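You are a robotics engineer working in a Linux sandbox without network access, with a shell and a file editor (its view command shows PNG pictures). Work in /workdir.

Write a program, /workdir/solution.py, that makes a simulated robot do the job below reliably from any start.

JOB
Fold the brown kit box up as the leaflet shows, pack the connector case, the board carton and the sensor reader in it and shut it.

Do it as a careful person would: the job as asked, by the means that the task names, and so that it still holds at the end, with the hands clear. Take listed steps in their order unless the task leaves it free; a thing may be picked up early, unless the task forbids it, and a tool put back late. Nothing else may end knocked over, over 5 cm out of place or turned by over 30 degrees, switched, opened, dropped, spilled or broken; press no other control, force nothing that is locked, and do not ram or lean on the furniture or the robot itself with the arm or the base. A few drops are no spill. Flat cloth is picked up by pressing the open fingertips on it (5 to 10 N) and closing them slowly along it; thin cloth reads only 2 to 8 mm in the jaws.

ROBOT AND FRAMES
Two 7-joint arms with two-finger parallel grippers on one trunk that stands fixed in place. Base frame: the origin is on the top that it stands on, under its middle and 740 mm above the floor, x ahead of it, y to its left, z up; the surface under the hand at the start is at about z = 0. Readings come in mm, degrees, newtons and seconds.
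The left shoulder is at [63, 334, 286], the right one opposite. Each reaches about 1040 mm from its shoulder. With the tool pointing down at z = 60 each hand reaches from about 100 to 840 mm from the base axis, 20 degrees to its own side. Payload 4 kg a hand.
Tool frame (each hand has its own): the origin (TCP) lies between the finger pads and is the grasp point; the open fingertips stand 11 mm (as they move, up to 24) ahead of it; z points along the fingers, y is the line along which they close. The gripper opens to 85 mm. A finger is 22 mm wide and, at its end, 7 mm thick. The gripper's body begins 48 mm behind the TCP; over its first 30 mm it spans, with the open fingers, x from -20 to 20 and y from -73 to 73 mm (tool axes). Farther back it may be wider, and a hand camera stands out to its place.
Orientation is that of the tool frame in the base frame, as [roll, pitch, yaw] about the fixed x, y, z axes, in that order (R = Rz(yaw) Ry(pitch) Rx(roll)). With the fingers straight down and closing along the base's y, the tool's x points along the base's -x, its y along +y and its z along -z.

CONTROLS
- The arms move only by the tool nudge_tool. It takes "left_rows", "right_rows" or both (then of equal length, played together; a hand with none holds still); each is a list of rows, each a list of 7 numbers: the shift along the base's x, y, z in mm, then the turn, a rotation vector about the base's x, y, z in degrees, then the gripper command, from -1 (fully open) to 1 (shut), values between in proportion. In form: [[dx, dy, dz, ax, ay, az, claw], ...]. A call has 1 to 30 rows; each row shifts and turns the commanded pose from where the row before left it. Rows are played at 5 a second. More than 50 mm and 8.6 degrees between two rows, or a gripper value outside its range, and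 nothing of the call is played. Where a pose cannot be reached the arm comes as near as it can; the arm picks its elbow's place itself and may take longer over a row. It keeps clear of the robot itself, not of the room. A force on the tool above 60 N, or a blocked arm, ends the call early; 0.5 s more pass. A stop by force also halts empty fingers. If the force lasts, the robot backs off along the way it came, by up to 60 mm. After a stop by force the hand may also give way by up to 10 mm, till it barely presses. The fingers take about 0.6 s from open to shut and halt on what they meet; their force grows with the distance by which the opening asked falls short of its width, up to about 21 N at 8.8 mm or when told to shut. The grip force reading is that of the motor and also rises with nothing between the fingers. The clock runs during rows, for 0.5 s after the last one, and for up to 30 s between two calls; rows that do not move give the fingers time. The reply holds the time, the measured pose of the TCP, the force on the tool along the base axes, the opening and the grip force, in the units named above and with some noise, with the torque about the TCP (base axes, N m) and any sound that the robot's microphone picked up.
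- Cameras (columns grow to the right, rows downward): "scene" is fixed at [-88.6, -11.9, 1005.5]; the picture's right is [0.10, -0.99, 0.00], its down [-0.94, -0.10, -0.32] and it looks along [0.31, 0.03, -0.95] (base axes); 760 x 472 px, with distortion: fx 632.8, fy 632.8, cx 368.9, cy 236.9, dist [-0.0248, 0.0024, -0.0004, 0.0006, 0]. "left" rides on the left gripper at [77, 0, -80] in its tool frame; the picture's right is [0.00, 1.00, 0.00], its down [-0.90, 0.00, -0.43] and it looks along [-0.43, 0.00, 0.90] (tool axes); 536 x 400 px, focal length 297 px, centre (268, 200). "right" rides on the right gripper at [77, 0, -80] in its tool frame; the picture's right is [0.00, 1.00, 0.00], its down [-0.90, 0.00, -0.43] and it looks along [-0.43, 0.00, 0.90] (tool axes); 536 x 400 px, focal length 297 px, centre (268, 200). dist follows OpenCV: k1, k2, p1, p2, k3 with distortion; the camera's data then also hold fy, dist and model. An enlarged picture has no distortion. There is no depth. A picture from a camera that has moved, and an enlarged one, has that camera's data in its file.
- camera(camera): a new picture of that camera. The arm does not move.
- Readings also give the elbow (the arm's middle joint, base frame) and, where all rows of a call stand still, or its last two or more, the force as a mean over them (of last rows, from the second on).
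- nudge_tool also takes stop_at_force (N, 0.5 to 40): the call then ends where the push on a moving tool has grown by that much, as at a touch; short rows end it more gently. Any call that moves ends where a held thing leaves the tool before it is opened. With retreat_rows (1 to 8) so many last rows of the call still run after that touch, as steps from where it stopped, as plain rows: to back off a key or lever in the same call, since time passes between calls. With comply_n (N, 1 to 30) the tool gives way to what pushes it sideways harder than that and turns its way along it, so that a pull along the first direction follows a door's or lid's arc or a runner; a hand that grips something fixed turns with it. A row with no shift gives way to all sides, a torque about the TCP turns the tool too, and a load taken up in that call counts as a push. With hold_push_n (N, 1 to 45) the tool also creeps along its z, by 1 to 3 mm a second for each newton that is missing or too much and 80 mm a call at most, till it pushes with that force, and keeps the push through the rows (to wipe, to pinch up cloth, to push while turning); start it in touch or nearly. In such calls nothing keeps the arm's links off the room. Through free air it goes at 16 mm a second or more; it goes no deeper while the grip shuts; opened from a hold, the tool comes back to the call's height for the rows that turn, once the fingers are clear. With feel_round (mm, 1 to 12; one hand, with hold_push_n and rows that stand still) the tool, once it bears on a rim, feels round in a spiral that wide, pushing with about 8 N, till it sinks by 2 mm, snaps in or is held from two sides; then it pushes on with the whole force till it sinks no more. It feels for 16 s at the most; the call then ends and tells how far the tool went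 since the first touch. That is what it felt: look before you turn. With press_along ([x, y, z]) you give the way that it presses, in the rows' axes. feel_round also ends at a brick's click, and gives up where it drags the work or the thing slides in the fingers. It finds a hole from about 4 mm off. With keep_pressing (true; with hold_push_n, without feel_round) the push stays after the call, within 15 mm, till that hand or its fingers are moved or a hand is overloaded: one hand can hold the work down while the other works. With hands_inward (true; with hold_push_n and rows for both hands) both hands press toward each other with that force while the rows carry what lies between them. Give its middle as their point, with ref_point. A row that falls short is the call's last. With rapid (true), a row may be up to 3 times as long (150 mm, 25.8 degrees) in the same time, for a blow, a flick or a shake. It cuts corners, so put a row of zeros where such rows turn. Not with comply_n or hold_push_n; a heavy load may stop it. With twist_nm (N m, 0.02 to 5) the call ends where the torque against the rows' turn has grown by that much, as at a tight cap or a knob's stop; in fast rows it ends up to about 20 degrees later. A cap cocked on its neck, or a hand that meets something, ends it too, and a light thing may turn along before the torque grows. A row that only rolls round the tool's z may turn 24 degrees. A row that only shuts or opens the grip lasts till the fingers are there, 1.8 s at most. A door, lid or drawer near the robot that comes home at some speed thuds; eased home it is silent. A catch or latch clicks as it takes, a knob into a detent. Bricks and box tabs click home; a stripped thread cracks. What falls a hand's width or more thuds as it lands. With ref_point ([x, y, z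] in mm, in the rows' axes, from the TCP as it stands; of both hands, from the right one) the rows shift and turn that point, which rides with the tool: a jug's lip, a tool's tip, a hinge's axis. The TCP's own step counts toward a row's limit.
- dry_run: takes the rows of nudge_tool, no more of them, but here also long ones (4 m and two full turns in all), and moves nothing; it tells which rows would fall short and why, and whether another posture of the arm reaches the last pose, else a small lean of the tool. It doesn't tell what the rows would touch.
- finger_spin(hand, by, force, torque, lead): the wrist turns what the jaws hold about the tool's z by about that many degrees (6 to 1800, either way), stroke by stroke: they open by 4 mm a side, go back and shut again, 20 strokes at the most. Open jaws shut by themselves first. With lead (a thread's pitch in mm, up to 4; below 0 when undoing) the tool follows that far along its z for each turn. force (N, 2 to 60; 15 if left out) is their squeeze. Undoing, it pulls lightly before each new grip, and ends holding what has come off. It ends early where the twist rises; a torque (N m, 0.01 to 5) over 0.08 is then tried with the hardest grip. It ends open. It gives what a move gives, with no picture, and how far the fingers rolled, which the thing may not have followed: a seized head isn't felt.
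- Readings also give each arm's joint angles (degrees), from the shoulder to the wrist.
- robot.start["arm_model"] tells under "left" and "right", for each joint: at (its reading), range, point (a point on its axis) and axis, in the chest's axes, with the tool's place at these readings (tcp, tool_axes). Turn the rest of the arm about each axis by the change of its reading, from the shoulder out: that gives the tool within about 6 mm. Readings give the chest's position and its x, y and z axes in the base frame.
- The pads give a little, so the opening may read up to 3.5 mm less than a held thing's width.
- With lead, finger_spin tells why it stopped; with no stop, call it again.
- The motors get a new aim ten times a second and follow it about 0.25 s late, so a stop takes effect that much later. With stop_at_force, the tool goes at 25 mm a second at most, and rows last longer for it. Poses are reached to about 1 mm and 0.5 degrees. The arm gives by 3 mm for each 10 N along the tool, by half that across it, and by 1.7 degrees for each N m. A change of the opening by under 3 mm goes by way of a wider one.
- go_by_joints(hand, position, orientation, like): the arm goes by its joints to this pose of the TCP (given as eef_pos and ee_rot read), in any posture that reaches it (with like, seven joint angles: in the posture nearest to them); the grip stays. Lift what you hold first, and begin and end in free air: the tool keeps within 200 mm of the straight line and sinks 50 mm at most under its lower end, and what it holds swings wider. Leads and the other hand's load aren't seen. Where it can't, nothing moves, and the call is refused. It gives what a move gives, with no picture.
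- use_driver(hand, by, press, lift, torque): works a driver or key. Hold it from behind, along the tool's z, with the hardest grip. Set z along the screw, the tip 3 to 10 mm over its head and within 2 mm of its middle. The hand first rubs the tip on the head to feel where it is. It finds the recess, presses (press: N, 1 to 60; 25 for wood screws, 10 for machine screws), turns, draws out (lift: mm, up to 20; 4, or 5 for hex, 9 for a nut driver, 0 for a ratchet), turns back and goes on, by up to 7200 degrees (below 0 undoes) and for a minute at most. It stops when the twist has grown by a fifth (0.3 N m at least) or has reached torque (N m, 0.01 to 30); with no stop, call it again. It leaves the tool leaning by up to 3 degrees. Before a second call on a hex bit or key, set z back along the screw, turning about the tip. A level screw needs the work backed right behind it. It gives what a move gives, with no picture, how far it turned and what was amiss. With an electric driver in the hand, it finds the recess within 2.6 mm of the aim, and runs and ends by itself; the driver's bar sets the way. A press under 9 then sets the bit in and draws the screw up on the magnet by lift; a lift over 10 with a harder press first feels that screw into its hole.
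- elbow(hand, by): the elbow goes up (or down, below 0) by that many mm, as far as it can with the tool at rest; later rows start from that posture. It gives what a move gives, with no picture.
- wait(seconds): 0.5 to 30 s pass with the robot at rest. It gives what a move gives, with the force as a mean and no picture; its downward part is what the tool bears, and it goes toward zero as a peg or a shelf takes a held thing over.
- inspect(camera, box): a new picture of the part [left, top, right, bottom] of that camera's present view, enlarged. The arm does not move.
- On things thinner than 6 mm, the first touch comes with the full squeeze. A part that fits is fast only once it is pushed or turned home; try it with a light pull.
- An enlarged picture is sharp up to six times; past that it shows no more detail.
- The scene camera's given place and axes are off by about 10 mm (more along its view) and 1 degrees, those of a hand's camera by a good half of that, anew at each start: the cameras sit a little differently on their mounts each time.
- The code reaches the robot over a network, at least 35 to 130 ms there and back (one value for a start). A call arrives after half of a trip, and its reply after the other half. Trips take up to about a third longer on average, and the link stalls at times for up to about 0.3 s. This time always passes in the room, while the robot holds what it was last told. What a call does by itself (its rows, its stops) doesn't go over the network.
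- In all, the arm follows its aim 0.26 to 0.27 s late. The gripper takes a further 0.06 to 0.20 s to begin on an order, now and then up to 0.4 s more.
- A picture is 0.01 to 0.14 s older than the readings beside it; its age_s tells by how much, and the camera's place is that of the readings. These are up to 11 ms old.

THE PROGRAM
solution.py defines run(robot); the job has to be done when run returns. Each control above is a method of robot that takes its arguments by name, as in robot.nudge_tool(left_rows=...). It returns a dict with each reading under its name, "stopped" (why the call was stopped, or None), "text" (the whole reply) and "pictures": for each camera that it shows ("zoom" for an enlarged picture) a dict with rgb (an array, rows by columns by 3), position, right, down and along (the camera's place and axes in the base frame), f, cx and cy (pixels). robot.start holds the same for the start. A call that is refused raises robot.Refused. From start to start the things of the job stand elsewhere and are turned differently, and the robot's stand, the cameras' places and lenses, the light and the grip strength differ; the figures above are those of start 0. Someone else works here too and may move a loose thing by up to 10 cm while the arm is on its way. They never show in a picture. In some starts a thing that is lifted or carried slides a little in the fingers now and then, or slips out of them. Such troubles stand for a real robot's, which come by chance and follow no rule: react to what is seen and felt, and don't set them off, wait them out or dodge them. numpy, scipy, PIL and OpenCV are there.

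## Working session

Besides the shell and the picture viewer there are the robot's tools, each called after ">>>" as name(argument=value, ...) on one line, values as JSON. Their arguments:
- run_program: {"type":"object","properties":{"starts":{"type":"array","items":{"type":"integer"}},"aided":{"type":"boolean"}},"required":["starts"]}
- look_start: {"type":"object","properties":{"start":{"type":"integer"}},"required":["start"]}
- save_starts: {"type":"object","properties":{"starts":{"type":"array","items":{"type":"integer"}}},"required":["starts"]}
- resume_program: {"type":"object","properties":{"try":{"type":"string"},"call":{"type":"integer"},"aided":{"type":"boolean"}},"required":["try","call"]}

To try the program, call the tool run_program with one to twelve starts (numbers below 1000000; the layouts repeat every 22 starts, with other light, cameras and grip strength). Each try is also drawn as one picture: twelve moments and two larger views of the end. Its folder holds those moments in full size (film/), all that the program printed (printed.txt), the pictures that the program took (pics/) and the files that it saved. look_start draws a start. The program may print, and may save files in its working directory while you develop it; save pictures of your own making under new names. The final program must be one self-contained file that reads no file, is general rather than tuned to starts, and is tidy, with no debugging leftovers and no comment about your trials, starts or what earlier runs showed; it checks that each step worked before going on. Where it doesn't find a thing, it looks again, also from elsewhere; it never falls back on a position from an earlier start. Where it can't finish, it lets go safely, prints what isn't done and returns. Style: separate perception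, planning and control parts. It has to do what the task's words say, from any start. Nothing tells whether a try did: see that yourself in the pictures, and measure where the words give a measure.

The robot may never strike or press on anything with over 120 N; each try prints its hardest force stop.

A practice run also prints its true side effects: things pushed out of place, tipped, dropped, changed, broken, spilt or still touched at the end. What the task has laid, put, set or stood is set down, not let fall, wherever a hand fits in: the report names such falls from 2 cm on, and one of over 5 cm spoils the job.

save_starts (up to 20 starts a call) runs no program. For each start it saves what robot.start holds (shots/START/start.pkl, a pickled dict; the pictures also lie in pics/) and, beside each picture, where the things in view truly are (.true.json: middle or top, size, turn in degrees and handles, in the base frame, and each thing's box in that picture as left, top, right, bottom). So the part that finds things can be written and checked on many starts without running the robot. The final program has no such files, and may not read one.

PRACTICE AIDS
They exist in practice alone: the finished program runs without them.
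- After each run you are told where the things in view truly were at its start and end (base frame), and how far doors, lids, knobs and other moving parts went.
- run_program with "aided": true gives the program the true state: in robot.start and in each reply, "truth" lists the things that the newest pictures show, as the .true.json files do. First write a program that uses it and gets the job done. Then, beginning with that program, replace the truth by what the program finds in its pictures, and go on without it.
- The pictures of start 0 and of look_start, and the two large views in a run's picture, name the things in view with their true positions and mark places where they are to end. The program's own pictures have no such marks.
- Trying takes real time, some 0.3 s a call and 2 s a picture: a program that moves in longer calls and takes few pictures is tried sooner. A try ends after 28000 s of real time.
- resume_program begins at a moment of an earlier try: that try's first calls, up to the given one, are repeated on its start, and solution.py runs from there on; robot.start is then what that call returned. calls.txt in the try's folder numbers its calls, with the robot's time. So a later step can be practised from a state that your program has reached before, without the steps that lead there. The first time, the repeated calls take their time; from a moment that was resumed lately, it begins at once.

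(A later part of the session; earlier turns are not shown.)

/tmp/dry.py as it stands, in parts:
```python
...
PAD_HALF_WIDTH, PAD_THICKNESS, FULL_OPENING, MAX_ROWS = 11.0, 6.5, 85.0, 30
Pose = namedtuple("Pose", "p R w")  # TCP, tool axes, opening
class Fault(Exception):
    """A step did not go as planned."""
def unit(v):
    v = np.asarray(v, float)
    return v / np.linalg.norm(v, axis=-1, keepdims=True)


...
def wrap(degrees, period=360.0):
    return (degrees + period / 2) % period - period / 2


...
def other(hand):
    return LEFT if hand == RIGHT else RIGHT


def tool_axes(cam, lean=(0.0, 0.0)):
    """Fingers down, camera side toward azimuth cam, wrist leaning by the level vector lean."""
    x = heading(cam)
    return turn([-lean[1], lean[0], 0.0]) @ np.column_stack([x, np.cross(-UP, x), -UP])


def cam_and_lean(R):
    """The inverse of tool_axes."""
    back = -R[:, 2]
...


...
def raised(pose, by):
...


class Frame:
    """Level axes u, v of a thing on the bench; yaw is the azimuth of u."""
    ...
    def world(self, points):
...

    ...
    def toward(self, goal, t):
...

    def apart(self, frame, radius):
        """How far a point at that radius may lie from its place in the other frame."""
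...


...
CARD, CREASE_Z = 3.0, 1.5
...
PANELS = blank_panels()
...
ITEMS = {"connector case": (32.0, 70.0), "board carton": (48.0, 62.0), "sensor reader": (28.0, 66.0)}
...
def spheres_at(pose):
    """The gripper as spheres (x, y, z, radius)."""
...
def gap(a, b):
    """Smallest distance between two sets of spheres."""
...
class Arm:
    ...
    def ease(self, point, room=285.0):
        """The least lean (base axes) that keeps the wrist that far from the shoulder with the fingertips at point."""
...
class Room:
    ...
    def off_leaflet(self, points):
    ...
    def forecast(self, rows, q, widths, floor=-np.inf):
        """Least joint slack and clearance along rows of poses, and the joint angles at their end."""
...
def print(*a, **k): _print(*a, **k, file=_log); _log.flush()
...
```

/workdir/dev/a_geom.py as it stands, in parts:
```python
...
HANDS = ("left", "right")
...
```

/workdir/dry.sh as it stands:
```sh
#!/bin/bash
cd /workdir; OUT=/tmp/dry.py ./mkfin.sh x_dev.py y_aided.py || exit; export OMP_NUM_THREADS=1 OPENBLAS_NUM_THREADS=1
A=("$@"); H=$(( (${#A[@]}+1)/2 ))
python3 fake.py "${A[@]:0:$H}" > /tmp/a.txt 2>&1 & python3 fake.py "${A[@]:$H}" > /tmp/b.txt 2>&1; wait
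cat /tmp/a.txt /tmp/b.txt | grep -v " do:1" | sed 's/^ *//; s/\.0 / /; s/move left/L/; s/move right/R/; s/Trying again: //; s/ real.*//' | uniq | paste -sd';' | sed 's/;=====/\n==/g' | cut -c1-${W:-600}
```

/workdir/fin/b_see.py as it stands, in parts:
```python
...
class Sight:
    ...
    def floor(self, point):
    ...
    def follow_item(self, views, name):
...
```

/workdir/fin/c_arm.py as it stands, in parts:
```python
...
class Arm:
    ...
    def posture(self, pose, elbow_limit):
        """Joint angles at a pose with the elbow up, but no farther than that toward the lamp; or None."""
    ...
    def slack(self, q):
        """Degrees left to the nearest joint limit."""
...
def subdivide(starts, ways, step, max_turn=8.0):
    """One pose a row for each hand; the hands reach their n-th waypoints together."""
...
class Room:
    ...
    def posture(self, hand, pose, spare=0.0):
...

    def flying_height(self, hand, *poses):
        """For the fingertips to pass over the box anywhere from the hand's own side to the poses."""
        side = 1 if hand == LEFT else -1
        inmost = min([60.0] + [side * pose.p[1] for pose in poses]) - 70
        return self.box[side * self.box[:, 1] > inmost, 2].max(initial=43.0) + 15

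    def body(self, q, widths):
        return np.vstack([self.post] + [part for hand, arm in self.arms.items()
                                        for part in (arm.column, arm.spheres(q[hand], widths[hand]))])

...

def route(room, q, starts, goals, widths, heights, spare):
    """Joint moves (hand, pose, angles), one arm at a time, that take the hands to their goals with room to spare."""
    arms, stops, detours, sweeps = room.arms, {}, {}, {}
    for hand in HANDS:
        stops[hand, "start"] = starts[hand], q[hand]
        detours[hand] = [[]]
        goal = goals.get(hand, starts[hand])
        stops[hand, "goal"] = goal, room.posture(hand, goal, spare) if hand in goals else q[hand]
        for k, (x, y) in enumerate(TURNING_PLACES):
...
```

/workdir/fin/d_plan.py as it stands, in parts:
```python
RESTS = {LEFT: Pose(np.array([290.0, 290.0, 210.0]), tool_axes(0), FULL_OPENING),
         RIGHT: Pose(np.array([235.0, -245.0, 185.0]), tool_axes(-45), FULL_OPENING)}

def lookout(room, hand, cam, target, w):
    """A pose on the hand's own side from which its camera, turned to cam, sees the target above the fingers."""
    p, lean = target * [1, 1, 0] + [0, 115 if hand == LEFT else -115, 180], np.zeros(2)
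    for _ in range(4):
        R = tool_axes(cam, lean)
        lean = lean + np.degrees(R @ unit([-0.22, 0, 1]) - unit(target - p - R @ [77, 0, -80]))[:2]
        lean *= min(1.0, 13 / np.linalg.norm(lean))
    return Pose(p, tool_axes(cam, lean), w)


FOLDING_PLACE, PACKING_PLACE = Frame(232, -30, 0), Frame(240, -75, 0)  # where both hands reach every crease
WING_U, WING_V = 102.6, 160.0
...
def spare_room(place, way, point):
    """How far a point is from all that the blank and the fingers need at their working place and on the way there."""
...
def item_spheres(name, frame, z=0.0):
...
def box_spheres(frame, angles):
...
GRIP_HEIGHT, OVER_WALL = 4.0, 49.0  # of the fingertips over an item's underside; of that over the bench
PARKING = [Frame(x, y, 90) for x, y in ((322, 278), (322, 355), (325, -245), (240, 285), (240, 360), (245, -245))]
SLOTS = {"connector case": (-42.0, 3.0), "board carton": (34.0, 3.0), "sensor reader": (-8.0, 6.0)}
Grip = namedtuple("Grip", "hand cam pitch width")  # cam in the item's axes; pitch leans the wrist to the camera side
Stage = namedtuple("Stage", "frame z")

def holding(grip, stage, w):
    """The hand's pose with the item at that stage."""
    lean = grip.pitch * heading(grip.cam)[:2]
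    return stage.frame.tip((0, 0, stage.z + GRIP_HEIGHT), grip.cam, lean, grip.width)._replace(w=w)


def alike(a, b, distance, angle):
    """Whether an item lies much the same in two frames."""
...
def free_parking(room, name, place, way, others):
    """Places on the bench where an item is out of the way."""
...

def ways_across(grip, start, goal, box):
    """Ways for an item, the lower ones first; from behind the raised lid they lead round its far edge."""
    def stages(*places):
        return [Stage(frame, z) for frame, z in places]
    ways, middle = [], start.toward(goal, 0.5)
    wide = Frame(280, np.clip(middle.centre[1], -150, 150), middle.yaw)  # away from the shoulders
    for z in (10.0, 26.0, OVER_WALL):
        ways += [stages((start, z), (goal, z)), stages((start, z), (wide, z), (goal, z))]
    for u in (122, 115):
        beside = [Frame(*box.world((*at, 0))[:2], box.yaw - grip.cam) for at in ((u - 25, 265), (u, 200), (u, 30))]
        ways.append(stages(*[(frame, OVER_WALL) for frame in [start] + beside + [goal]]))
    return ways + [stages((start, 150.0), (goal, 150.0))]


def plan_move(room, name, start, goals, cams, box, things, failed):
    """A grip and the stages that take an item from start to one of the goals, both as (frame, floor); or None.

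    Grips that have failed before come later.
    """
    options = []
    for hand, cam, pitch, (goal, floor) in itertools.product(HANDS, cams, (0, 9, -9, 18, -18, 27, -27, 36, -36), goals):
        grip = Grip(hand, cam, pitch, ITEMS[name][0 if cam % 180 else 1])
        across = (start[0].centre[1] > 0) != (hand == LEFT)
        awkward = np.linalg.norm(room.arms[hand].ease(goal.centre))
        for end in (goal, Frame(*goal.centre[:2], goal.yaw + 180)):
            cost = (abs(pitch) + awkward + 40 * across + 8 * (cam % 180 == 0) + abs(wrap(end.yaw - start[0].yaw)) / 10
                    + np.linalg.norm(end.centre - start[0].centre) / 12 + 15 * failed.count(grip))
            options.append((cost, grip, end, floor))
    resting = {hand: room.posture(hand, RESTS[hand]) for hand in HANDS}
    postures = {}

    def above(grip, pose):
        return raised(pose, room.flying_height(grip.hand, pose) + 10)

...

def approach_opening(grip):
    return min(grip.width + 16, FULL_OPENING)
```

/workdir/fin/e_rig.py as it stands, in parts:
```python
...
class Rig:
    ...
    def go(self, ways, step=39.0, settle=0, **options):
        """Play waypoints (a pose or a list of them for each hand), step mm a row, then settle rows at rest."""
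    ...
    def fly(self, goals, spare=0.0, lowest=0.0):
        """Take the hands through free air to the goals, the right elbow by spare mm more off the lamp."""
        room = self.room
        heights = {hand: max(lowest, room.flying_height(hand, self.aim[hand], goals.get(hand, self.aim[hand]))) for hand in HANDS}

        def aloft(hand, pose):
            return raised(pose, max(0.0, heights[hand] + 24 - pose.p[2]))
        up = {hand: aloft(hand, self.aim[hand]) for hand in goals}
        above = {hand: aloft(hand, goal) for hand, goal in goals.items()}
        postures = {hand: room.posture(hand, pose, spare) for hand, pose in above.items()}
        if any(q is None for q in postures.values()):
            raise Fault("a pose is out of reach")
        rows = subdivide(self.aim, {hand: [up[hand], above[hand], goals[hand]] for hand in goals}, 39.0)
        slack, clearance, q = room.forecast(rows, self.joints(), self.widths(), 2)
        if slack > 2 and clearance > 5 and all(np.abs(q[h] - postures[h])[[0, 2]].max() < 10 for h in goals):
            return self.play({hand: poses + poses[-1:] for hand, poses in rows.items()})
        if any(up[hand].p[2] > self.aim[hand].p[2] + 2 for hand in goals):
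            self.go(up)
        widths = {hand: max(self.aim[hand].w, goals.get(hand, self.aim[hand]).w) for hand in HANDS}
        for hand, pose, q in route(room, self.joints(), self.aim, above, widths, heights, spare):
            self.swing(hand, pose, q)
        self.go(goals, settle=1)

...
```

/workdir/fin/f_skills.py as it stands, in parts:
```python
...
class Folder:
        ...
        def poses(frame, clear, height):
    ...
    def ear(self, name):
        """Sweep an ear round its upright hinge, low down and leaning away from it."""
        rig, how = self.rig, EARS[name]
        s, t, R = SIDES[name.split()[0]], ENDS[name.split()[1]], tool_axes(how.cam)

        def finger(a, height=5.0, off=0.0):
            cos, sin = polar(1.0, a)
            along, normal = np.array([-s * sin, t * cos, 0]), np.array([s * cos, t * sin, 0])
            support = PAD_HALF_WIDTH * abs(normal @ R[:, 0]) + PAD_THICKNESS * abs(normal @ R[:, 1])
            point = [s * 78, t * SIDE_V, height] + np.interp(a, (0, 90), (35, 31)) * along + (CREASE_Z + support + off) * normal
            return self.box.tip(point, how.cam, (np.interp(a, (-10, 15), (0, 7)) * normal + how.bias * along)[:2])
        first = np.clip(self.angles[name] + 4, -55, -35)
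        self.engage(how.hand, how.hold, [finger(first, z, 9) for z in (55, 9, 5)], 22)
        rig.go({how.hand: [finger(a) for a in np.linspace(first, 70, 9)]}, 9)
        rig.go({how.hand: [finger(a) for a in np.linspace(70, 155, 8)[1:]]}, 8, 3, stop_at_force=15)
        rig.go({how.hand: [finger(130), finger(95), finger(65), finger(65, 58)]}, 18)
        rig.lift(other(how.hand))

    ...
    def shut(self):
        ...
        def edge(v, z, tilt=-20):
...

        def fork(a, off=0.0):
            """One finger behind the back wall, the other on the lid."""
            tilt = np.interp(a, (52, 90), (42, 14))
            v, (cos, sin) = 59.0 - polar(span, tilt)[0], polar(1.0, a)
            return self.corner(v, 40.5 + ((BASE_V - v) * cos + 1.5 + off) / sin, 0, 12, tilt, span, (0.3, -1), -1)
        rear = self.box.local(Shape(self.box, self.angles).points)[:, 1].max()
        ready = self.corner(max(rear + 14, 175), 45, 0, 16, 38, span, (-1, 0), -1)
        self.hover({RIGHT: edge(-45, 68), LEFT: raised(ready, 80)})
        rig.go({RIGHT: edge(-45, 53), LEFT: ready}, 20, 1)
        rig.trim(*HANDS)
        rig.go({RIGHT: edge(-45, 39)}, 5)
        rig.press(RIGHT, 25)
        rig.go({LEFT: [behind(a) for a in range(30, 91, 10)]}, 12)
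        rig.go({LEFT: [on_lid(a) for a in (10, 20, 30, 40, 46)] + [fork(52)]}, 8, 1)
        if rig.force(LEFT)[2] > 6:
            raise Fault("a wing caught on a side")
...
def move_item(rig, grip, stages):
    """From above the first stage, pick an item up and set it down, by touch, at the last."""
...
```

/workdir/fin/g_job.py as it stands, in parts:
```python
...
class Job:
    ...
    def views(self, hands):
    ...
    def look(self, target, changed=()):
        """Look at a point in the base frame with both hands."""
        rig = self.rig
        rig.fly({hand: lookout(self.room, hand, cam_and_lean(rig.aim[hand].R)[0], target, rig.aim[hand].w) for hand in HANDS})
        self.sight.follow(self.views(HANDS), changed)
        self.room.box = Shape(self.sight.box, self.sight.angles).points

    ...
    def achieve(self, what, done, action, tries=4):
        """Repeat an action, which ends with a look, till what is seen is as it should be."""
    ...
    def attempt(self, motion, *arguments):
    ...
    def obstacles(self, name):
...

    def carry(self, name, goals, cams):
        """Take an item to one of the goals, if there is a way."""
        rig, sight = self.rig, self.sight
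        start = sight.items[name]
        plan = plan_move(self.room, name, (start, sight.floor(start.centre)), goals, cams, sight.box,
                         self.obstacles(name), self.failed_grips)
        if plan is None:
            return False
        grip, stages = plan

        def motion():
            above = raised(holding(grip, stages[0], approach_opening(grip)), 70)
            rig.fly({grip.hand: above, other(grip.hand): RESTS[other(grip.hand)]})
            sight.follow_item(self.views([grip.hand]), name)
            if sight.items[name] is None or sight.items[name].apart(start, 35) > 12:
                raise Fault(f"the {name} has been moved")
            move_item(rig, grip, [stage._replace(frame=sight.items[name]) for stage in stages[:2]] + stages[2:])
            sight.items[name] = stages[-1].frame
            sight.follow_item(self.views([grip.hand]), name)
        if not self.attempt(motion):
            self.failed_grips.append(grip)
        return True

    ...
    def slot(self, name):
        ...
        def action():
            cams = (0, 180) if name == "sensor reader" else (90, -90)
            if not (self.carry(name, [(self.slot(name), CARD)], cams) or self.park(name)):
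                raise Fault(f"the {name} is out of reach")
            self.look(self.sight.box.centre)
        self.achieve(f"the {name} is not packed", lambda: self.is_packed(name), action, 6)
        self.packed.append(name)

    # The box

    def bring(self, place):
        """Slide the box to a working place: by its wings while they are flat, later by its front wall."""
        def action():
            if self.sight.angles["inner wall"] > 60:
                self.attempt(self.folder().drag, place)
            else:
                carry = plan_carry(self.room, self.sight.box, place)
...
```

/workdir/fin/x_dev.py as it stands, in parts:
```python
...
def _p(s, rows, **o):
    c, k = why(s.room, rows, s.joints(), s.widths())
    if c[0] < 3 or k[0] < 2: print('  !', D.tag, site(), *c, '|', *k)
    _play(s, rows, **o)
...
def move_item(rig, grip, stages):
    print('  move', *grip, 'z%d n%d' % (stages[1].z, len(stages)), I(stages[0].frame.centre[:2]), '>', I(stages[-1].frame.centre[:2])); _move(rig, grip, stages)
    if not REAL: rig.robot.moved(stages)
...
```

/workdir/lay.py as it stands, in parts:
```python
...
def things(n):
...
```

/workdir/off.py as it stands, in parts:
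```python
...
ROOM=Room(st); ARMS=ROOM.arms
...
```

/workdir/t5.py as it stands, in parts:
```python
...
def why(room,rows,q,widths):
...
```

```bash
cd /workdir && cat > t9.py <<'EOF'
from off import *
from t5 import why
n=int(sys.argv[1]); name=[k for k in ITEMS if k.startswith(sys.argv[2])][0]; T=things(n); f=Frame(*T[name]['centre'][:2],T[name]['yaw'])
ROOM.bench_end=510 if n in(1,4,16,18) else 410
rest={h:ROOM.posture(h,RESTS[h]) for h in HANDS}
for hand in HANDS:
  for cam in (0,90,180,-90):
    s='%s %d:'%(hand[0],cam)
    for p in (0,9,-9,18,-18,27,-27,36,-36,45,-45):
        g=Grip(hand,cam,p,ITEMS[name][0 if cam%180 else 1]); pose=holding(g,Stage(f,0),approach_opening(g)); q=ROOM.posture(hand,raised(pose,68))
        if q is None: continue
        r=why(ROOM,subdivide({hand:raised(pose,68)},{hand:[pose]},35.),{**rest,hand:q},dict.fromkeys(HANDS,85.))
        if isinstance(r,str) or r[0][0]<-12 or r[1][0]<-6: continue
        s+=' [p%d %d %s %s %d %s]'%(p,r[0][0],r[0][1],r[0][3:],r[1][0],r[1][2])
    print(s)
EOF
python3 t9.py 4 sens; python3 t9.py 6 conn; python3 t9.py 9 sens;  python3 t9.py 17 sens
```

```text
l 0: [p-9 0 left-post (3, 6) 31 j7] [p-18 16 left-post (3, 6) 24 j7]
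l 90: [p0 0 left-post (15, 6) 32 j4] [p9 5 left-post (14, 2) 39 j4] [p-9 -9 left-post (15, 6) 25 j4] [p18 -9 left-post (27, 19) 48 j4] [p-36 -12 left-post (14, 6) 12 j4] [p-45 -11 left-post (14, 6) 10 j4]
l 180: [p0 12 left-post (2, 6) 32 j4] [p9 29 left-post (2, 6) 39 j4] [p-9 -7 left-post (25, 16) 25 j4] [p18 19 l-r (23, 2) 47 j4]
l -90: [p0 0 left-post (9, 6) 32 j4] [p9 -9 left-post (9, 6) 25 j4] [p-9 5 left-post (8, 2) 29 j7] [p-18 -9 left-post (27, 19) 23 j7] [p36 -12 left-post (8, 6) 12 j4] [p45 -11 left-post (8, 6) 10 j4]
r 0: [p-9 0 right-post (3, 6) -2 j4]
r 90: [p0 0 right-post (15, 6) 2 j4] [p9 5 right-post (14, 2) -6 j4] [p-9 -9 right-post (15, 6) 10 j4] [p-36 -12 right-post (14, 6) 6 j7] [p-45 -11 right-post (14, 6) 4 j7]
r 180: [p0 12 right-post (2, 6) 2 j4] [p9 29 right-post (2, 6) -2 j4] [p-9 -3 right-post (2, 6) 8 j4] [p45 38 right-leaf/lamp () -5 j4]
r -90: [p0 0 right-post (9, 6) 2 j4] [p9 -9 right-post (9, 6) 10 j4] [p-9 5 right-post (8, 2) -6 j4] [p36 -12 right-post (8, 6) 34 j4] [p45 -11 right-post (8, 6) 41 j4]
l 0: [p27 37 left-col (7, 1) -5 j4] [p-27 41 left-col (7, 1) -3 j4] [p36 38 left-col (7, 1) 0 j4] [p-36 43 left-col (7, 1) -1 j7] [p45 39 left-col (7, 1) 6 j4] [p-45 45 left-col (7, 1) -2 j7]
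l 90: [p-9 34 left-col (3, 3) -4 j4] [p-18 0 left-post (23, 14) -4 j7]
l 180: [p27 41 left-col (13, 1) -3 j4] [p-27 37 left-col (13, 1) -5 j4] [p36 43 left-col (13, 1) 3 j4] [p-36 38 left-col (13, 1) -5 j7] [p45 45 left-col (13, 1) 7 j1] [p-45 39 left-col (13, 1) -4 j7]
l -90: [p9 25 left-post (3, 2) -4 j4] [p18 0 left-post (23, 14) 5 j4]
r 0: [p0 -7 right-post (27, 19) 52 j4] [p9 31 right-post (27, 19) 48 j4] [p18 37 right-ocol (7, 1) 46 j4] [p27 37 right-ocol (7, 1) 44 j4] [p36 38 right-ocol (7, 1) 44 j4] [p45 39 right-ocol (7, 1) 44 j4] [p-45 -9 right-post (31, 17) 31 j6]
r 90: [p0 -7 right-post (27, 19) 52 j4] [p9 -3 right-ocol (3, 3) 58 j6]
r 180: [p0 -7 right-post (27, 19) 52 j4] [p-9 31 right-post (27, 19) 48 j4] [p-18 37 right-ocol (13, 1) 46 j4] [p-27 37 right-ocol (13, 1) 44 j4] [p-36 38 right-ocol (13, 1) 44 j4] [p45 -9 right-post (31, 17) 31 j6] [p-45 39 right-ocol (13, 1) 38 j7]
r -90: [p0 -7 right-post (27, 19) 17 j7] [p-9 6 right-post (30, 20) 13 j7]
l 0: [p0 -1 left-post (26, 18) 40 j4] [p9 5 left-post (8, 2) 34 j4] [p18 1 left-post (8, 2) 30 j4] [p27 -2 left-post (8, 2) 27 j4] [p36 -3 left-post (8, 2) 25 j4] [p45 -3 left-post (7, 2) 24 j4]
l 90: [p0 -1 left-post (26, 18) 31 j7] [p-9 24 left-post (3, 8) 24 j7] [p-18 28 left-ocol (23, 6) 20 j7] [p-27 -8 left-ocol (23, 6) 17 j7]
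l 180: [p0 -1 left-post (26, 18) 40 j4] [p-9 5 left-post (14, 2) 34 j4] [p-18 1 left-post (14, 2) 30 j4] [p-27 -2 left-post (14, 2) 27 j4] [p-36 -3 left-post (14, 2) 25 j4] [p-45 -3 left-post (13, 2) 24 j4]
l -90: [p0 -1 left-post (26, 18) 40 j4] [p9 26 left-post (27, 19) 49 j4] [p18 28 left-ocol (23, 6) 54 j6] [p27 -8 left-ocol (23, 6) 42 j6]
r 0: [p0 10 right-post (7, 2) -5 j4] [p9 5 right-post (8, 2) -1 j4] [p18 1 right-post (8, 2) 5 j4] [p27 -2 right-post (8, 2) 11 j4] [p36 -3 right-post (8, 2) 17 j4] [p45 -3 right-post (7, 2) 23 j4]
r 90: [p0 6 right-post (3, 2) -5 j4] [p9 -9 right-post (3, 2) 4 j4]
r 180: [p0 10 right-post (13, 2) -5 j4] [p-9 5 right-post (14, 2) -1 j4] [p-18 1 right-post (14, 2) 5 j4] [p-27 -2 right-post (14, 2) 10 j7] [p36 26 right-post (13, 2) -4 j4] [p-36 -3 right-post (14, 2) 7 j7] [p45 29 right-post (13, 1) 1 j1] [p-45 -3 right-post (13, 2) 5 j7]
r -90: [p0 38 right-post (2, 2) -5 j4] [p-9 3 right-post (23, 14) 4 j4]
l 0: [p0 25 left-post (28, 19) -1 j7] [p9 20 left-post (27, 19) 0 j7] [p-9 1 left-ocol (23, 6) -2 j7] [p18 8 left-post (26, 17) 2 j7] [p27 -6 left-post (24, 14) 1 j7]
l 90: [p0 25 left-ocol (9, 2) 54 j4] [p-9 25 left-ocol (9, 2) 54 j4] [p-18 -1 l-r (23, 2) 55 j4] [p45 -8 left-post (30, 19) 46 j6]
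l 180: [p0 -8 left-ocol (3, 3) 54 j4] [p-9 11 left-ocol (3, 3) 43 j4] [p-18 8 left-post (26, 17) 33 j4] [p-27 -6 left-post (24, 14) 23 j4]
l -90: [p0 25 left-ocol (15, 2) 54 j4] [p9 25 left-ocol (15, 2) 54 j4] [p18 -1 l-r (23, 2) 55 j4] [p-45 -8 left-post (30, 19) 38 j7]
r 0: [p18 24 right-post (3, 2) 0 j4] [p27 -3 right-post (23, 12) 9 j4]
r 90: [p-27 32 right-col (8, 2) -6 j4] [p36 36 right-col (8, 2) 0 j4] [p-36 35 right-col (8, 2) -4 j7] [p45 38 right-col (8, 1) 6 j4]
r 180: [p-18 30 right-col (3, 3) -5 j7] [p-27 -3 right-post (23, 12) -5 j7]
r -90: [p27 32 right-col (14, 2) -6 j4] [p36 35 right-col (14, 2) 0 j4] [p-36 36 right-col (14, 2) -4 j7] [p45 38 right-col (14, 2) 5 j4] [p-45 38 right-col (14, 1) -4 j7]
```

```bash
cd /workdir && python3 - <<'EOF'
s=open('fin/c_arm.py').read()
a=s.index('    def flying_height'); b=s.index('    def body(')
s=s[:a]+s[b:]
s=s.replace('''def route(room''','''def flying_height(points, hand, *poses):
    """For the fingertips to pass over these points anywhere from the hand's own side to the poses."""
    side = 1 if hand == LEFT else -1
    inmost = min([60.0] + [side * pose.p[1] for pose in poses]) - 70
    return points[side * points[:, 1] > inmost, 2].max(initial=43.0) + 15


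def route(room''')
open('fin/c_arm.py','w').write(s)

s=open('fin/d_plan.py').read()
s=s.replace("room.flying_height(grip.hand, pose)","flying_height(things, grip.hand, pose)")
a=s.index('def lookout'); b=s.index('FOLDING_PLACE, PACKING')
s=s[:a]+'''def lookout(room, hand, now, target):
    """A pose on the hand's own side, turned as little as may be, from which its camera sees the target above the fingers."""
    p, cam = target * [1, 1, 0] + [0, 115 if hand == LEFT else -115, 180], cam_and_lean(now.R)[0]
    for turned in (0, 30, -30, 60, -60):
        lean = np.zeros(2)
        for _ in range(4):
            R = tool_axes(cam + turned, lean)
            lean = lean + np.degrees(R @ unit([-0.22, 0, 1]) - unit(target - p - R @ [77, 0, -80]))[:2]
            lean *= min(1.0, 13 / np.linalg.norm(lean))
        pose = Pose(p, tool_axes(cam + turned, lean), now.w)
        q = room.posture(hand, pose)
        if q is not None and room.arms[hand].slack(q) > 4 and abs(q[6]) < 160:
            break
    return pose


'''+s[b:]
s=s.replace('''    for u in (122, 115):
        beside = [Frame(*box.world((*at, 0))[:2], box.yaw - grip.cam) for at in ((u - 25, 265), (u, 200), (u, 30))]
        ways.append(stages(*[(frame, OVER_WALL) for frame in [start] + beside + [goal]]))
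''','''    for u, z in ((122, OVER_WALL), (117, OVER_WALL), (122, 62.0), (122, 80.0)):
        beside = [Frame(*box.world((*at, 0))[:2], box.yaw - grip.cam) for at in ((u - 25, 265), (u, 200), (u, 30))]
        ways.append(stages((start, OVER_WALL), *[(frame, z) for frame in beside], (goal, OVER_WALL)))
''')
s=s.replace('''    for hand, cam, pitch, (goal, floor) in itertools.product(HANDS, cams, (0, 9, -9, 18, -18, 27, -27, 36, -36), goals):''',
'''    for hand, cam, pitch, (goal, floor) in itertools.product(HANDS, cams, PITCHES, goals):''')
s=s.replace('''awkward = np.linalg''','''awkward = 2 * np.linalg''')
s=s.replace('''Grip = namedtuple("Grip"''','''PITCHES = [0] + [sign * pitch for pitch in (4, 9, 14, 20, 27, 36, 45) for sign in (1, -1)]
OPEN_BOX = {**dict.fromkeys(PANELS, 88.0), "back wall": 42.0, "lid": 3.0, "flap": 52.0}
Grip = namedtuple("Grip"''')
s=s.replace('''def approach_opening(grip):
    return min(grip.width + 16, FULL_OPENING)
''','''def plan_packing(room, name, start, box, things, failed=()):
    """The reader goes in last, between the others, so it is held by its ends."""
    return plan_move(room, name, start, [(slot(box, name), CARD)], (0, 180) if name == "sensor reader" else (90, -90), box, things, failed)


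def easy_to_pack(room, name, frame):
    """Whether the item could go from there into the open box by a low way, with the hand nearly upright."""
    plan = plan_packing(room, name, (frame, 0.0), PACKING_PLACE, box_spheres(PACKING_PLACE, OPEN_BOX))
    return plan is not None and abs(plan[0].pitch) <= 14 and max(stage.z for stage in plan[1]) < 70
''')
s=s.replace('''def holding(grip''','''def slot(box, name):
    return Frame(*box.world((*SLOTS[name], 0))[:2], box.yaw)


def approach_opening(grip):
    return min(grip.width + 16, FULL_OPENING)


def holding(grip''')
open('fin/d_plan.py','w').write(s)

s=open('fin/e_rig.py').read()
s=s.replace("room.flying_height(hand,","flying_height(room.box, hand,")
s=s.replace(".max() < 10 for h in goals)",".max() < 6 for h in goals)")
open('fin/e_rig.py','w').write(s)
s=open('fin/f_skills.py').read()
s=s.replace("for z in (55, 9, 5)], 22)","for z in (55, 9, 5)], 22, 20)").replace("LEFT: raised(ready, 80)})","LEFT: raised(ready, 80)}, 25)")
open('fin/f_skills.py','w').write(s)

s=open('fin/g_job.py').read()
s=s.replace("lookout(self.room, hand, cam_and_lean(rig.aim[hand].R)[0], target, rig.aim[hand].w)","lookout(self.room, hand, rig.aim[hand], target)")
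a=s.index('    def carry('); b=s.index('    # The box')
s=s[:a]+'''    def lying(self, name):
        return self.sight.items[name], self.sight.floor(self.sight.items[name].centre)

    def carry(self, name, plan):
        """Move an item by a plan, if there is one, after a last look from above it."""
        if plan is None:
            return False
        rig, sight, (grip, stages) = self.rig, self.sight, plan

        def motion():
            above = raised(holding(grip, stages[0], approach_opening(grip)), 70)
            rig.fly({grip.hand: above, other(grip.hand): RESTS[other(grip.hand)]})
            sight.follow_item(self.views([grip.hand]), name)
            frame = sight.items[name]
            if frame is None or not alike(frame, stages[0].frame, 10, 10):
                raise Fault(f"the {name} has been moved")
            frame = Frame(*frame.centre[:2], stages[0].frame.yaw + wrap(frame.yaw - stages[0].frame.yaw, 180))
            move_item(rig, grip, [stage._replace(frame=frame) for stage in stages[:2]] + stages[2:])
            sight.items[name] = stages[-1].frame
            sight.follow_item(self.views([grip.hand]), name)
        if not self.attempt(motion):
            self.failed_grips.append(grip)
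        return True

    def park(self, name, way=()):
        things = self.obstacles(name)
        places = [(frame, 0.0) for frame in free_parking(self.room, name, FOLDING_PLACE, way, things)
                  if not alike(frame, self.sight.items[name], 15, 15)]
        return self.carry(name, plan_move(self.room, name, self.lying(name), places, (90, -90, 0, 180),
                                          self.sight.box, things, self.failed_grips))

    def hindering(self, way):
        return [name for name, frame in self.sight.items.items() if name not in self.packed
                and min(spare_room(FOLDING_PLACE, way, point) for point in item_spheres(name, frame)[::3, :3]) < 6]

    def line_up(self, way):
        """While the blank is flat, lay the items where they are easy to pack from, the farthest first."""
        for name in sorted(ITEMS, key=lambda name: -np.linalg.norm(self.sight.items[name].centre)):
            if name in self.hindering(way) or not easy_to_pack(self.room, name, self.sight.items[name]):
                self.park(name, way)

    def clear(self, way=()):
        """Move the items that lie where the blank or the fingers have to go."""
        def action():
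            if not any(self.park(name, way) for name in self.hindering(way)):
                raise Fault("an item is in the way and out of reach")
        self.achieve("an item is in the way", lambda: not self.hindering(way), action, 8)

    def is_packed(self, name):
        return alike(self.sight.items[name], slot(self.sight.box, name), 12, 15)

    def pack(self, name):
        def action():
            plan = plan_packing(self.room, name, self.lying(name), self.sight.box, self.obstacles(name), self.failed_grips)
            if not (self.carry(name, plan) or self.park(name)):
                raise Fault(f"the {name} is out of reach")
            self.look(self.sight.box.centre)
        self.achieve(f"the {name} is not packed", lambda: self.is_packed(name), action, 6)
        self.packed.append(name)

'''+s[b:]
open('fin/g_job.py','w').write(s)
s=open('fin/x_dev.py').read()
s=s.replace("(stages[1].z, len(stages))","(max(x.z for x in stages), len(stages))").replace("if c[0] < 3 or k[0] < 2:","if c[0] < 1 or k[0] < 0.5:")
open('fin/x_dev.py','w').write(s)
EOF
W=520 ./dry.sh $(seq 0 21)
```

```text
===== 0;R 180 9 66 z10 n4 236 -201 > 325 -245;Not done: an item is in the way and out of reach;END #29 t63
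== 1;L 180 27 70 z10 n5 178 377 > 322 355;R 90 14 28 z10 n4 112 -118 > 240 285;L -90 0 32 z49 n7 322 355 > 198 -72;L 90 0 48 z49 n7 300 427 > 274 -72;L 0 -27 66 z150 n4 240 285 > 232 -69;! shut shut:1398 -13.5 r-lamp | 5 rj4;! shut shut:1408 -7.5 r-lamp | 4 rj4;! shut look:1461 -7.5 r-lamp | 6 rj4;END #418 t828
== 2;L 90 0 32 z10 n4 323 147 > 322 278;R 0 27 66 z10 n4 160 -264 > 325 -245;L -90 4 48 z26 n4 228 163 > 322 355;! slide slide:1192 4 r-leaf | 0 lj4;L 90 0 32 z49 n7 322 278 > 198 -72;L -90 0 48 z49 n7 322 355 > 274 -72;R 0 0 66 z49 n4 325 -245 > 232 -69;END #420 t799
== 3;L -90 0 48 z10 n4 351 198 > 322 355;R -90 0 28 z10 n4 328 -178 > 325 -245;L 90 9 32 z10 n4 257 265 > 322 278;L 90 0 32 z49 n7 322 278 > 198 -72;L -90 0 48 z49 n7 322 355 > 274 -72;R 0 0 66 z49 n4 325 -245 > 232 -69;END #419 t786
== 4;L 180 27 70 z10 n4 184 381 > 322 278;Not done: an item is in the way and out of reach;END #29 t64
== 5;L 90 0 48 z10 n4 285 93 > 322 278;L 180 20 70 z26 n5 64 165 > 322 355;L -90 0 32 z49 n7 322 355 > 198 -72;L 90 0 48 z49 n7 322 278 > 274 -72;R 0 0 66 z49 n4 311 -263 > 232 -69;END #411 t774
== 6;R 90 9 28 z26 n4 267 -304 > 245 -245;L -90 20 48 z10 n4 238 309 > 322 278;L 0 45 70 z10 n4 3 176 > 322 355;L 90 0 32 z49 n7 322 355 > 198 -72;L 90 0 48 z150 n4 322 278 > 274 -72;R 0 -20 66 z49 n4 245 -245 > 232 -69;END #419 t817
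== 7;L -90 20 48 z10 n4 239 339 > 322 355;L 90 0 32 z10 n4 320 218 > 322 278;R -90 14 28 z10 n4 242 -243 > 325 -245;! motion move_item:1425 -2.5 r-lamp | 21 rj4;L 90 0 32 z49 n7 322 278 > 198 -72;L -90 0 48 z49 n7 322 355 > 274 -72;R 0 0 66 z49 n4 325 -245 > 232 -69;END #419 t803
== 8;R 180 9 66 z10 n4 242 -207 > 325 -245;L 90 27 32 z10 n4 187 213 > 322 355;L 90 0 32 z49 n7 322 355 > 198 -72;L 90 0 48 z49 n7 329 258 > 274 -72;R 0 0 66 z49 n4 325 -245 > 232 -69;END #407 t783
== 9;L 90 4 48 z10 n4 283 220 > 322 278;L 0 36 70 z10 n4 65 210 > 322 355;L 90 0 32 z49 n7 322 355 > 198 -72;L 90 0 48 z49 n7 322 278 > 274 -72;R 0 14 66 z49 n4 23 -122 > 232 -69;END #409 t784
== 10;L 90 0 48 z10 n4 269 181 > 322 278;R 0 20 66 z10 n4 180 -172 > 325 -245;L -90 27 32 z26 n4 132 195 > 322 355;L -90 0 32 z49 n7 322 355 > 198 -72;L 90 0 48 z49 n7 322 278 > 274 -72;R 0 0 66 z49 n4 325 -245 > 232 -69;END #422 t813
== 11;L -90 27 32 z10 n4 187 338 > 322 355;R 0 -14 66 z10 n4 163 -170 > 325 -245;! slide slide:1192 3 r-leaf | 0 lj4;L -90 0 32 z49 n7 322 355 > 198 -72;L 90 0 48 z49 n7 334 268 > 274 -72;R 0 0 66 z49 n4 325 -245 > 232 -69;END #411 t789
== 12;L 0 9 70 z10 n4 276 326 > 322 278;L 90 27 48 z26 n4 158 235 > 322 355;R -90 14 28 z10 n4 177 -177 > 325 -245;! motion move_item:1425 -1.5 r-lamp | 21 rj4;L 90 0 32 z49 n7 322 278 > 198 -72;L 90 0 48 z49 n7 322 355 > 274 -72;R 0 0 66 z49 n4 325 -245 > 232 -69;END #417 t800
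== 13;L 90 0 48 z10 n4 308 235 > 322 278;R 90 27 28 z10 n5 199 -285 > 245 -245;L -90 0 32 z26 n4 306 97 > 322 355;! slide slide:1192 5 r-leaf | 0 lj4;L -90 0 32 z49 n7 322 355 > 198 -72;L 90 0 48 z49 n7 322 278 > 274 -72;R 0 -20 66 z49 n4 245 -245 > 232 -69;END #422 t803
== 14;L 90 0 32 z10 n4 286 216 > 322 278;R -90 9 28 z10 n4 204 -179 > 325 -245;L 180 27 62 z26 n4 139 225 > 322 355;L 90 0 32 z49 n7 322 278 > 198 -72;L -90 0 48 z49 n7 322 355 > 274 -72;R 0 0 66 z49 n4 325 -245 > 232 -69;END #419 t793
== 15;L 90 0 48 z10 n4 306 220 > 322 278;R -90 0 28 z10 n4 304 -218 > 325 -245;L 0 -4 70 z26 n5 160 123 > 322 355;L -90 0 32 z49 n7 322 355 > 198 -72;L 90 0 48 z150 n4 322 278 > 274 -72;! motion move_item:1416 37 l-leaf | 0 lj7;! motion move_item:1417 43 l-leaf | 0 lj7;R 0 0 66 z49 n4 325 -245 > 232 -69;END #418 t814
== 16;L -90 9 48 z10 n4 242 431 > 322 278;L 0 27 70 z10 n4 192 318 > 322 355;R 0 9 66 z10 n4 191 -109 > 325 -245;L -90 0 32 z49 n7 322 355 > 198 -72;L 90 0 48 z150 n4 322 278 > 274 -72;! motion move_item:1416 40 l-leaf | 0 lj7;! motion move_item:1417 38 l-leaf | 0 lj7;R 0 9 66 z49 n4 325 -245 > 232 -69;! shut shut:1398 -12.5 r-lamp | 5 rj4;! shut shut:1408 -6.5 r-lamp | 4 rj4;! shut look:1461 -6.5 r-lamp | 6 rj4;END #425 t824
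== 17;L -90 14 32 z10 n4 243 218 > 322 278;L 90 20 48 z26 n4 123 188 > 322 355;R 0 20 66 z10 n5 52 -188 > 325 -245;L 90 0 32 z150 n4 322 278 > 198 -72;L 90 0 48 z49 n7 322 355 > 274 -72;R 0 0 66 z49 n4 325 -245 > 232 -69;END #420 t807
== 18;L -90 27 32 z10 n4 254 303 > 240 285;R 0 9 66 z10 n4 286 -95 > 325 -245;L -90 14 32 z80 n7 240 285 > 198 -72;L 90 0 48 z49 n7 348 370 > 274 -72;R 0 9 66 z49 n4 325 -245 > 232 -69;! shut shut:1398 -13.5 r-lamp | 5 rj4;! shut shut:1408 -7.5 r-lamp | 4 rj4;! shut look:1461 -7.5 r-lamp | 6 rj4;END #415 t818
== 19;L -90 36 32 z10 n4 161 313 > 322 278;L 90 14 48 z26 n4 168 188 > 322 355;L 90 0 32 z150 n4 322 278 > 198 -72;L 90 0 48 z49 n7 322 355 > 274 -72;R 0 14 66 z49 n4 245 -329 > 232 -69;END #407 t781
== 20;L -90 14 48 z10 n4 247 246 > 322 278;L -90 0 32 z26 n4 313 151 > 322 355;R 0 14 66 z10 n4 178 -184 > 325 -245;! slide slide:1192 1 r-leaf | 0 lj4;L -90 0 32 z49 n7 322 355 > 198 -72;L 90 0 48 z150 n4 322 278 > 274 -72;R 0 0 66 z49 n4 325 -245 > 232 -69;END #416 t783
== 21;L 90 0 48 z10 n4 322 240 > 322 278;L -90 27 32 z26 n4 208 262 > 322 355;R 0 14 66 z10 n5 128 -153 > 325 -245;L -90 0 32 z49 n7 322 355 > 198 -72;L 90 0 48 z150 n4 322 278 > 274 -72;! motion move_item:1416 61 l-leaf | 0 lj7;! motion move_item:1417 65 l-leaf | 0 lj7;R 0 0 66 z49 n4 325 -245 > 232 -69;END #418 t809
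```

```bash
cd /workdir && python3 - <<'EOF'
s=open('fin/d_plan.py').read()
s=s.replace('''OPEN_BOX = {**dict.fromkeys(PANELS, 88.0), "back wall": 42.0, "lid": 3.0, "flap": 52.0}\n''','')
s=s.replace('''namedtuple("Grip", "hand cam pitch width")''','''namedtuple("Grip", "hand cam pitch width spare")''')
s=s[:s.index('\n\ndef easy_to_pack')]
a=s.index('def ways_across')
s=s[:a]+'''def low_ways(grip, start, goal, box):
    """Ways for an item, the lower ones first; from behind the raised lid they lead round its far edge."""
    ways, middle = [], start.toward(goal, 0.5)
    wide = Frame(280, np.clip(middle.centre[1], -150, 150), middle.yaw)  # away from the shoulders
    for z in (10.0, 26.0, OVER_WALL):
        ways += [[Stage(frame, z) for frame in frames] for frames in ((start, goal), (start, wide, goal))]
    for u, z in ((122, OVER_WALL), (117, OVER_WALL), (122, 62.0), (122, 80.0)):
        beside = [Frame(*box.world((*at, 0))[:2], box.yaw - grip.cam) for at in ((u - 25, 265), (u, 200), (u, 30))]
        ways.append([Stage(start, OVER_WALL)] + [Stage(frame, z) for frame in beside] + [Stage(goal, OVER_WALL)])
    return ways


def high_ways(grip, start, goal, box):
    return [[Stage(start, 150.0), Stage(goal, 150.0)]]


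def grip_options(room, name, start, goals, hands, cams, failed):
    """Pairs of a grip and an end stage, the plainest first; grips that have failed come later."""
    options = []
    for hand, cam, pitch, goal in itertools.product(hands, cams, PITCHES, goals):
        for spare, about in itertools.product((15, 80, 150) if hand == RIGHT else (0,), (0, 180)):
            grip = Grip(hand, cam, pitch, ITEMS[name][0 if cam % 180 else 1], spare)
            end = Frame(*goal.frame.centre[:2], goal.frame.yaw + about)
            cost = (abs(pitch) + spare / 15 + 8 * (cam % 180 == 0) + 15 * failed.count(grip) + 40 * (hand != nearer_hand(start.frame))
                    + 2 * np.linalg.norm(room.arms[hand].ease(end.centre)) + start.frame.apart(end, 70) / 12)
            options.append((cost, grip, Stage(end, goal.z)))
    return [option[1:] for option in sorted(options, key=lambda option: option[0])]


def nearer_hand(frame):
    return LEFT if frame.centre[1] > 0 else RIGHT


def plan_move(room, name, start, options, box, things):
    """The first grip of the options, with its stages, that takes an item from the start to the end; or None."""
    resting, postures = {hand: room.posture(hand, RESTS[hand]) for hand in HANDS}, {}

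    def above(grip, stage):
        pose = holding(grip, stage, approach_opening(grip))
        return raised(pose, flying_height(things, grip.hand, pose) + 10)

    def passes(grip, q, stages):
        rows = subdivide({grip.hand: above(grip, stages[0])}, {grip.hand: [holding(grip, stage, grip.width) for stage in stages]}, 35.0)
        slack, clearance, _ = room.forecast(rows, {**resting, grip.hand: q}, dict.fromkeys(HANDS, FULL_OPENING), 2)
        return slack > 2 and clearance > 2

    def posture_over(grip, stage):
        """Joint angles for the hand over that stage, if it can also go down to it."""
        key = grip, *stage.frame.centre, stage.frame.yaw
        if key not in postures:
            body = spheres_at(holding(grip, stage, approach_opening(grip)))
            free = gap(body[:5], things) > 3 and (stage.z > 0 or gap(body, things[things[:, 2] > 6]) > -3)
            q = room.posture(grip.hand, above(grip, stage), grip.spare) if free else None
            postures[key] = q if q is not None and passes(grip, q, [stage]) else None
        return postures[key]

    def unhindered(grip, stages):
        for a, b in zip(stages, stages[1:]):
            for t in np.linspace(0, 1, int(a.frame.apart(b.frame, 70) / 12) + 2):
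                stage = Stage(a.frame.toward(b.frame, t), a.z + t * (b.z - a.z))
                item = item_spheres(name, *stage)
                if (room.off_leaflet(item[:, :3]).min() < 12 or gap(item, room.post) < 8
                        or gap(np.vstack([item, spheres_at(holding(grip, stage, grip.width))]), things) < 3):
                    return False
        return True

    for ways, (grip, end) in itertools.product((low_ways, high_ways), options):
        q = posture_over(grip, start)
        if q is not None and posture_over(grip, end) is not None:
            for way in ways(grip, start.frame, end.frame, box):
                if unhindered(grip, way) and passes(grip, q, [start] + way + [end]):
                    return grip, [start] + way + [end]
    return None
'''
open('fin/d_plan.py','w').write(s)

s=open('fin/g_job.py').read()
a=s.index('    def lying('); b=s.index('        def motion():')
s=s[:a]+'''    def carry(self, name, goals, hands, cams):
        """Move an item to one of the goals, if there is a way, after a last look from above it."""
        rig, sight = self.rig, self.sight
        start = Stage(sight.items[name], sight.floor(sight.items[name].centre))
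        options = grip_options(self.room, name, start, goals, hands, cams, self.failed_grips)
        plan = plan_move(self.room, name, start, options, sight.box, self.obstacles(name))
        if plan is None:
            return False
        grip, stages = plan

'''+s[b:]
s=s.replace("RESTS[other(grip.hand)]})","RESTS[other(grip.hand)]}, grip.spare)")
a=s.index('    def park('); b=s.index('    def hindering')
s=s[:a]+'''    def park(self, name, way=(), own_side=False):
        frame = self.sight.items[name]
        hands = [nearer_hand(frame)] if own_side else HANDS
        places = [Stage(place, 0.0) for place in free_parking(self.room, name, FOLDING_PLACE, way, self.obstacles(name))
                  if nearer_hand(place) in hands and not alike(place, frame, 15, 15)]
        return self.carry(name, places, hands, (90, -90, 0, 180))

'''+s[b:]
s=s.replace('''            if name in self.hindering(way) or not easy_to_pack(self.room, name, self.sight.items[name]):
                self.park(name, way)''','''            if not any(alike(self.sight.items[name], place, 30, 90) for place in PARKING[:3]):
                self.park(name, way, own_side=True)''')
s=s.replace('''            plan = plan_packing(self.room, name, self.lying(name), self.sight.box, self.obstacles(name), self.failed_grips)
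            if not (self.carry(name, plan) or self.park(name)):''','''            cams = (0, 180) if name == "sensor reader" else (90, -90)  # the last one goes between the others, held by its ends
            if not (self.carry(name, [Stage(slot(self.sight.box, name), CARD)], HANDS, cams) or self.park(name)):''')
open('fin/g_job.py','w').write(s)
s=open('fin/f_skills.py').read()
s=s.replace("LEFT: raised(ready, 80)}, 25)","LEFT: raised(ready, 80)}, 45)")
open('fin/f_skills.py','w').write(s)
EOF
W=620 ./dry.sh 0 1 4 6 16 17 18 9 7 19; sed -n 1396,1412p /tmp/dry.py
```

```text
===== 0;L 90 9 32 0 z10 n4 272 316 > 322 278;R 180 9 66 15 z10 n4 236 -201 > 325 -245;L -90 14 48 0 z26 n4 183 201 > 322 355;L 90 0 32 0 z49 n7 322 278 > 198 -72;L -90 0 48 0 z49 n7 322 355 > 274 -72;R 0 0 66 15 z49 n4 325 -245 > 232 -69;END #420 t799
== 1;L 90 0 48 0 z10 n4 300 427 > 322 355;L 180 27 70 0 z10 n5 178 377 > 322 278;R 0 20 66 15 z10 n4 112 -118 > 325 -245;L -90 0 32 0 z49 n7 322 278 > 198 -72;L 90 0 48 0 z49 n7 322 355 > 274 -72;! motion motion:1513 0.5 r-lamp | 11 rj4;R 0 4 66 15 z49 n4 325 -245 > 232 -69;! shut shut:1389 -10.5 r-lamp | 5 rj4;! shut shut:1399 -4.5 r-lamp | 4 rj4;! shut look:1452 -4.5 r-lamp | 6 rj4;END #428 t830
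== 4;L 90 9 48 0 z10 n4 291 377 > 322 355;L 180 27 70 0 z10 n4 184 381 > 322 278;R 180 -4 66 150 z10 n5 80 -81 > 325 -245;L 90 0 32 0 z49 n7 322 278 > 198 -72;L 90 0 48 0 z49 n7 322 355 > 274 -72;! motion motion:1513 0.5 r-lamp | 11 rj4;R 0 4 66 15 z49 n4 325 -245 > 232 -69;! shut shut:1389 -10.5 r-lamp | 5 rj4;! shut shut:1399 -4.5 r-lamp | 4 rj4;! shut look:1452 -4.5 r-lamp | 6 rj4;END #428 t836
== 6;R 90 14 28 15 z10 n4 267 -304 > 245 -245;L -90 20 48 0 z10 n4 238 309 > 322 278;L 0 45 70 0 z10 n4 3 176 > 322 355;L 90 0 32 0 z49 n7 322 355 > 198 -72;L -90 0 48 0 z49 n7 322 278 > 274 -72;R 0 -20 66 15 z49 n4 245 -245 > 232 -69;END #420 t804
== 16;L -90 9 48 0 z10 n4 242 431 > 322 278;L 0 27 70 0 z10 n4 192 318 > 322 355;R -90 0 28 150 z10 n5 191 -109 > 325 -245;! motion move_item:1416 0.5 r-lamp | 6 rj4;L 90 0 32 0 z49 n7 322 355 > 198 -72;L -90 0 48 0 z49 n7 322 278 > 274 -72;! motion motion:1513 0.5 r-lamp | 11 rj4;R 0 4 66 15 z49 n4 325 -245 > 232 -69;! shut shut:1389 -10.5 r-lamp | 5 rj4;! shut shut:1399 -4.5 r-lamp | 4 rj4;! shut look:1452 -4.5 r-lamp | 6 rj4;END #427 t827
== 17;L -90 14 32 0 z10 n4 243 218 > 322 278;L 90 20 48 0 z26 n4 123 188 > 322 355;R 0 20 66 15 z10 n5 52 -188 > 325 -245;L -90 0 32 0 z49 n7 322 278 > 198 -72;L 90 0 48 0 z49 n7 322 355 > 274 -72;R 0 0 66 15 z49 n4 325 -245 > 232 -69;END #421 t794
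== 18;L -90 27 32 0 z10 n4 254 303 > 240 285;R -90 0 28 150 z10 n4 286 -95 > 325 -245;L -90 14 32 0 z80 n7 240 285 > 198 -72;L 90 0 48 0 z49 n7 348 370 > 274 -72;! motion motion:1513 0.5 r-lamp | 11 rj4;R 0 4 66 15 z49 n4 325 -245 > 232 -69;! shut shut:1389 -10.5 r-lamp | 5 rj4;! shut shut:1399 -4.5 r-lamp | 4 rj4;! shut look:1452 -4.5 r-lamp | 6 rj4;END #414 t818
== 9;L 90 4 48 0 z10 n4 283 220 > 322 278;L 0 36 70 0 z10 n4 65 210 > 322 355;R 0 14 66 15 z10 n4 23 -122 > 325 -245;L 90 0 32 0 z49 n7 322 355 > 198 -72;L 90 0 48 0 z49 n7 322 278 > 274 -72;R 0 0 66 15 z49 n4 325 -245 > 232 -69;END #422 t810
== 7;L -90 20 48 0 z10 n4 239 339 > 322 355;L 90 0 32 0 z10 n4 320 218 > 322 278;R -90 14 28 15 z10 n4 242 -243 > 325 -245;! motion move_item:1416 -2.5 r-lamp | 21 rj4;L 90 0 32 0 z49 n7 322 278 > 198 -72;L -90 0 48 0 z49 n7 322 355 > 274 -72;R 0 0 66 15 z49 n4 325 -245 > 232 -69;END #419 t803
== 19;R 0 20 66 15 z10 n4 245 -329 > 245 -245;L -90 36 32 0 z10 n4 161 313 > 322 278;L 90 14 48 0 z26 n4 168 188 > 322 355;L -90 0 32 0 z49 n7 322 278 > 198 -72;L 90 0 48 0 z49 n7 322 355 > 274 -72;R 0 20 66 15 z49 n4 245 -245 > 232 -69;END #421 t792
        rig.go({RIGHT: [edge(-53, 65, -12), edge(-36, 65, -25)]}, 15)
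        rig.go({RIGHT: edge(-36, 44, -25)}, 5, 1)
        rig.lift(LEFT, by=50)
        rig.lift(RIGHT, by=50)


def move_item(rig, grip, stages):
    """From above the first stage, pick an item up and set it down, by touch, at the last."""
    hand, wide, tight = grip.hand, approach_opening(grip), grip.width - 12
    rig.go({hand: raised(holding(grip, stages[0], wide), 22)}, 25, 1)
    rig.trim(hand)
    rig.go({hand: holding(grip, stages[0], wide)}, 8, 1, stop_at_force=12)
    rig.go({hand: holding(grip, stages[0], tight)}, settle=3)
    if abs(rig.measured(hand).w - grip.width + 1.5) > 4.5:
        raise Fault("the item is not in the fingers")
    rig.go({hand: [holding(grip, stage, tight) for stage in stages[1:-1]]}, 20, 1, carrying=True)
    if rig.measured(hand).w < grip.width - 7:
```

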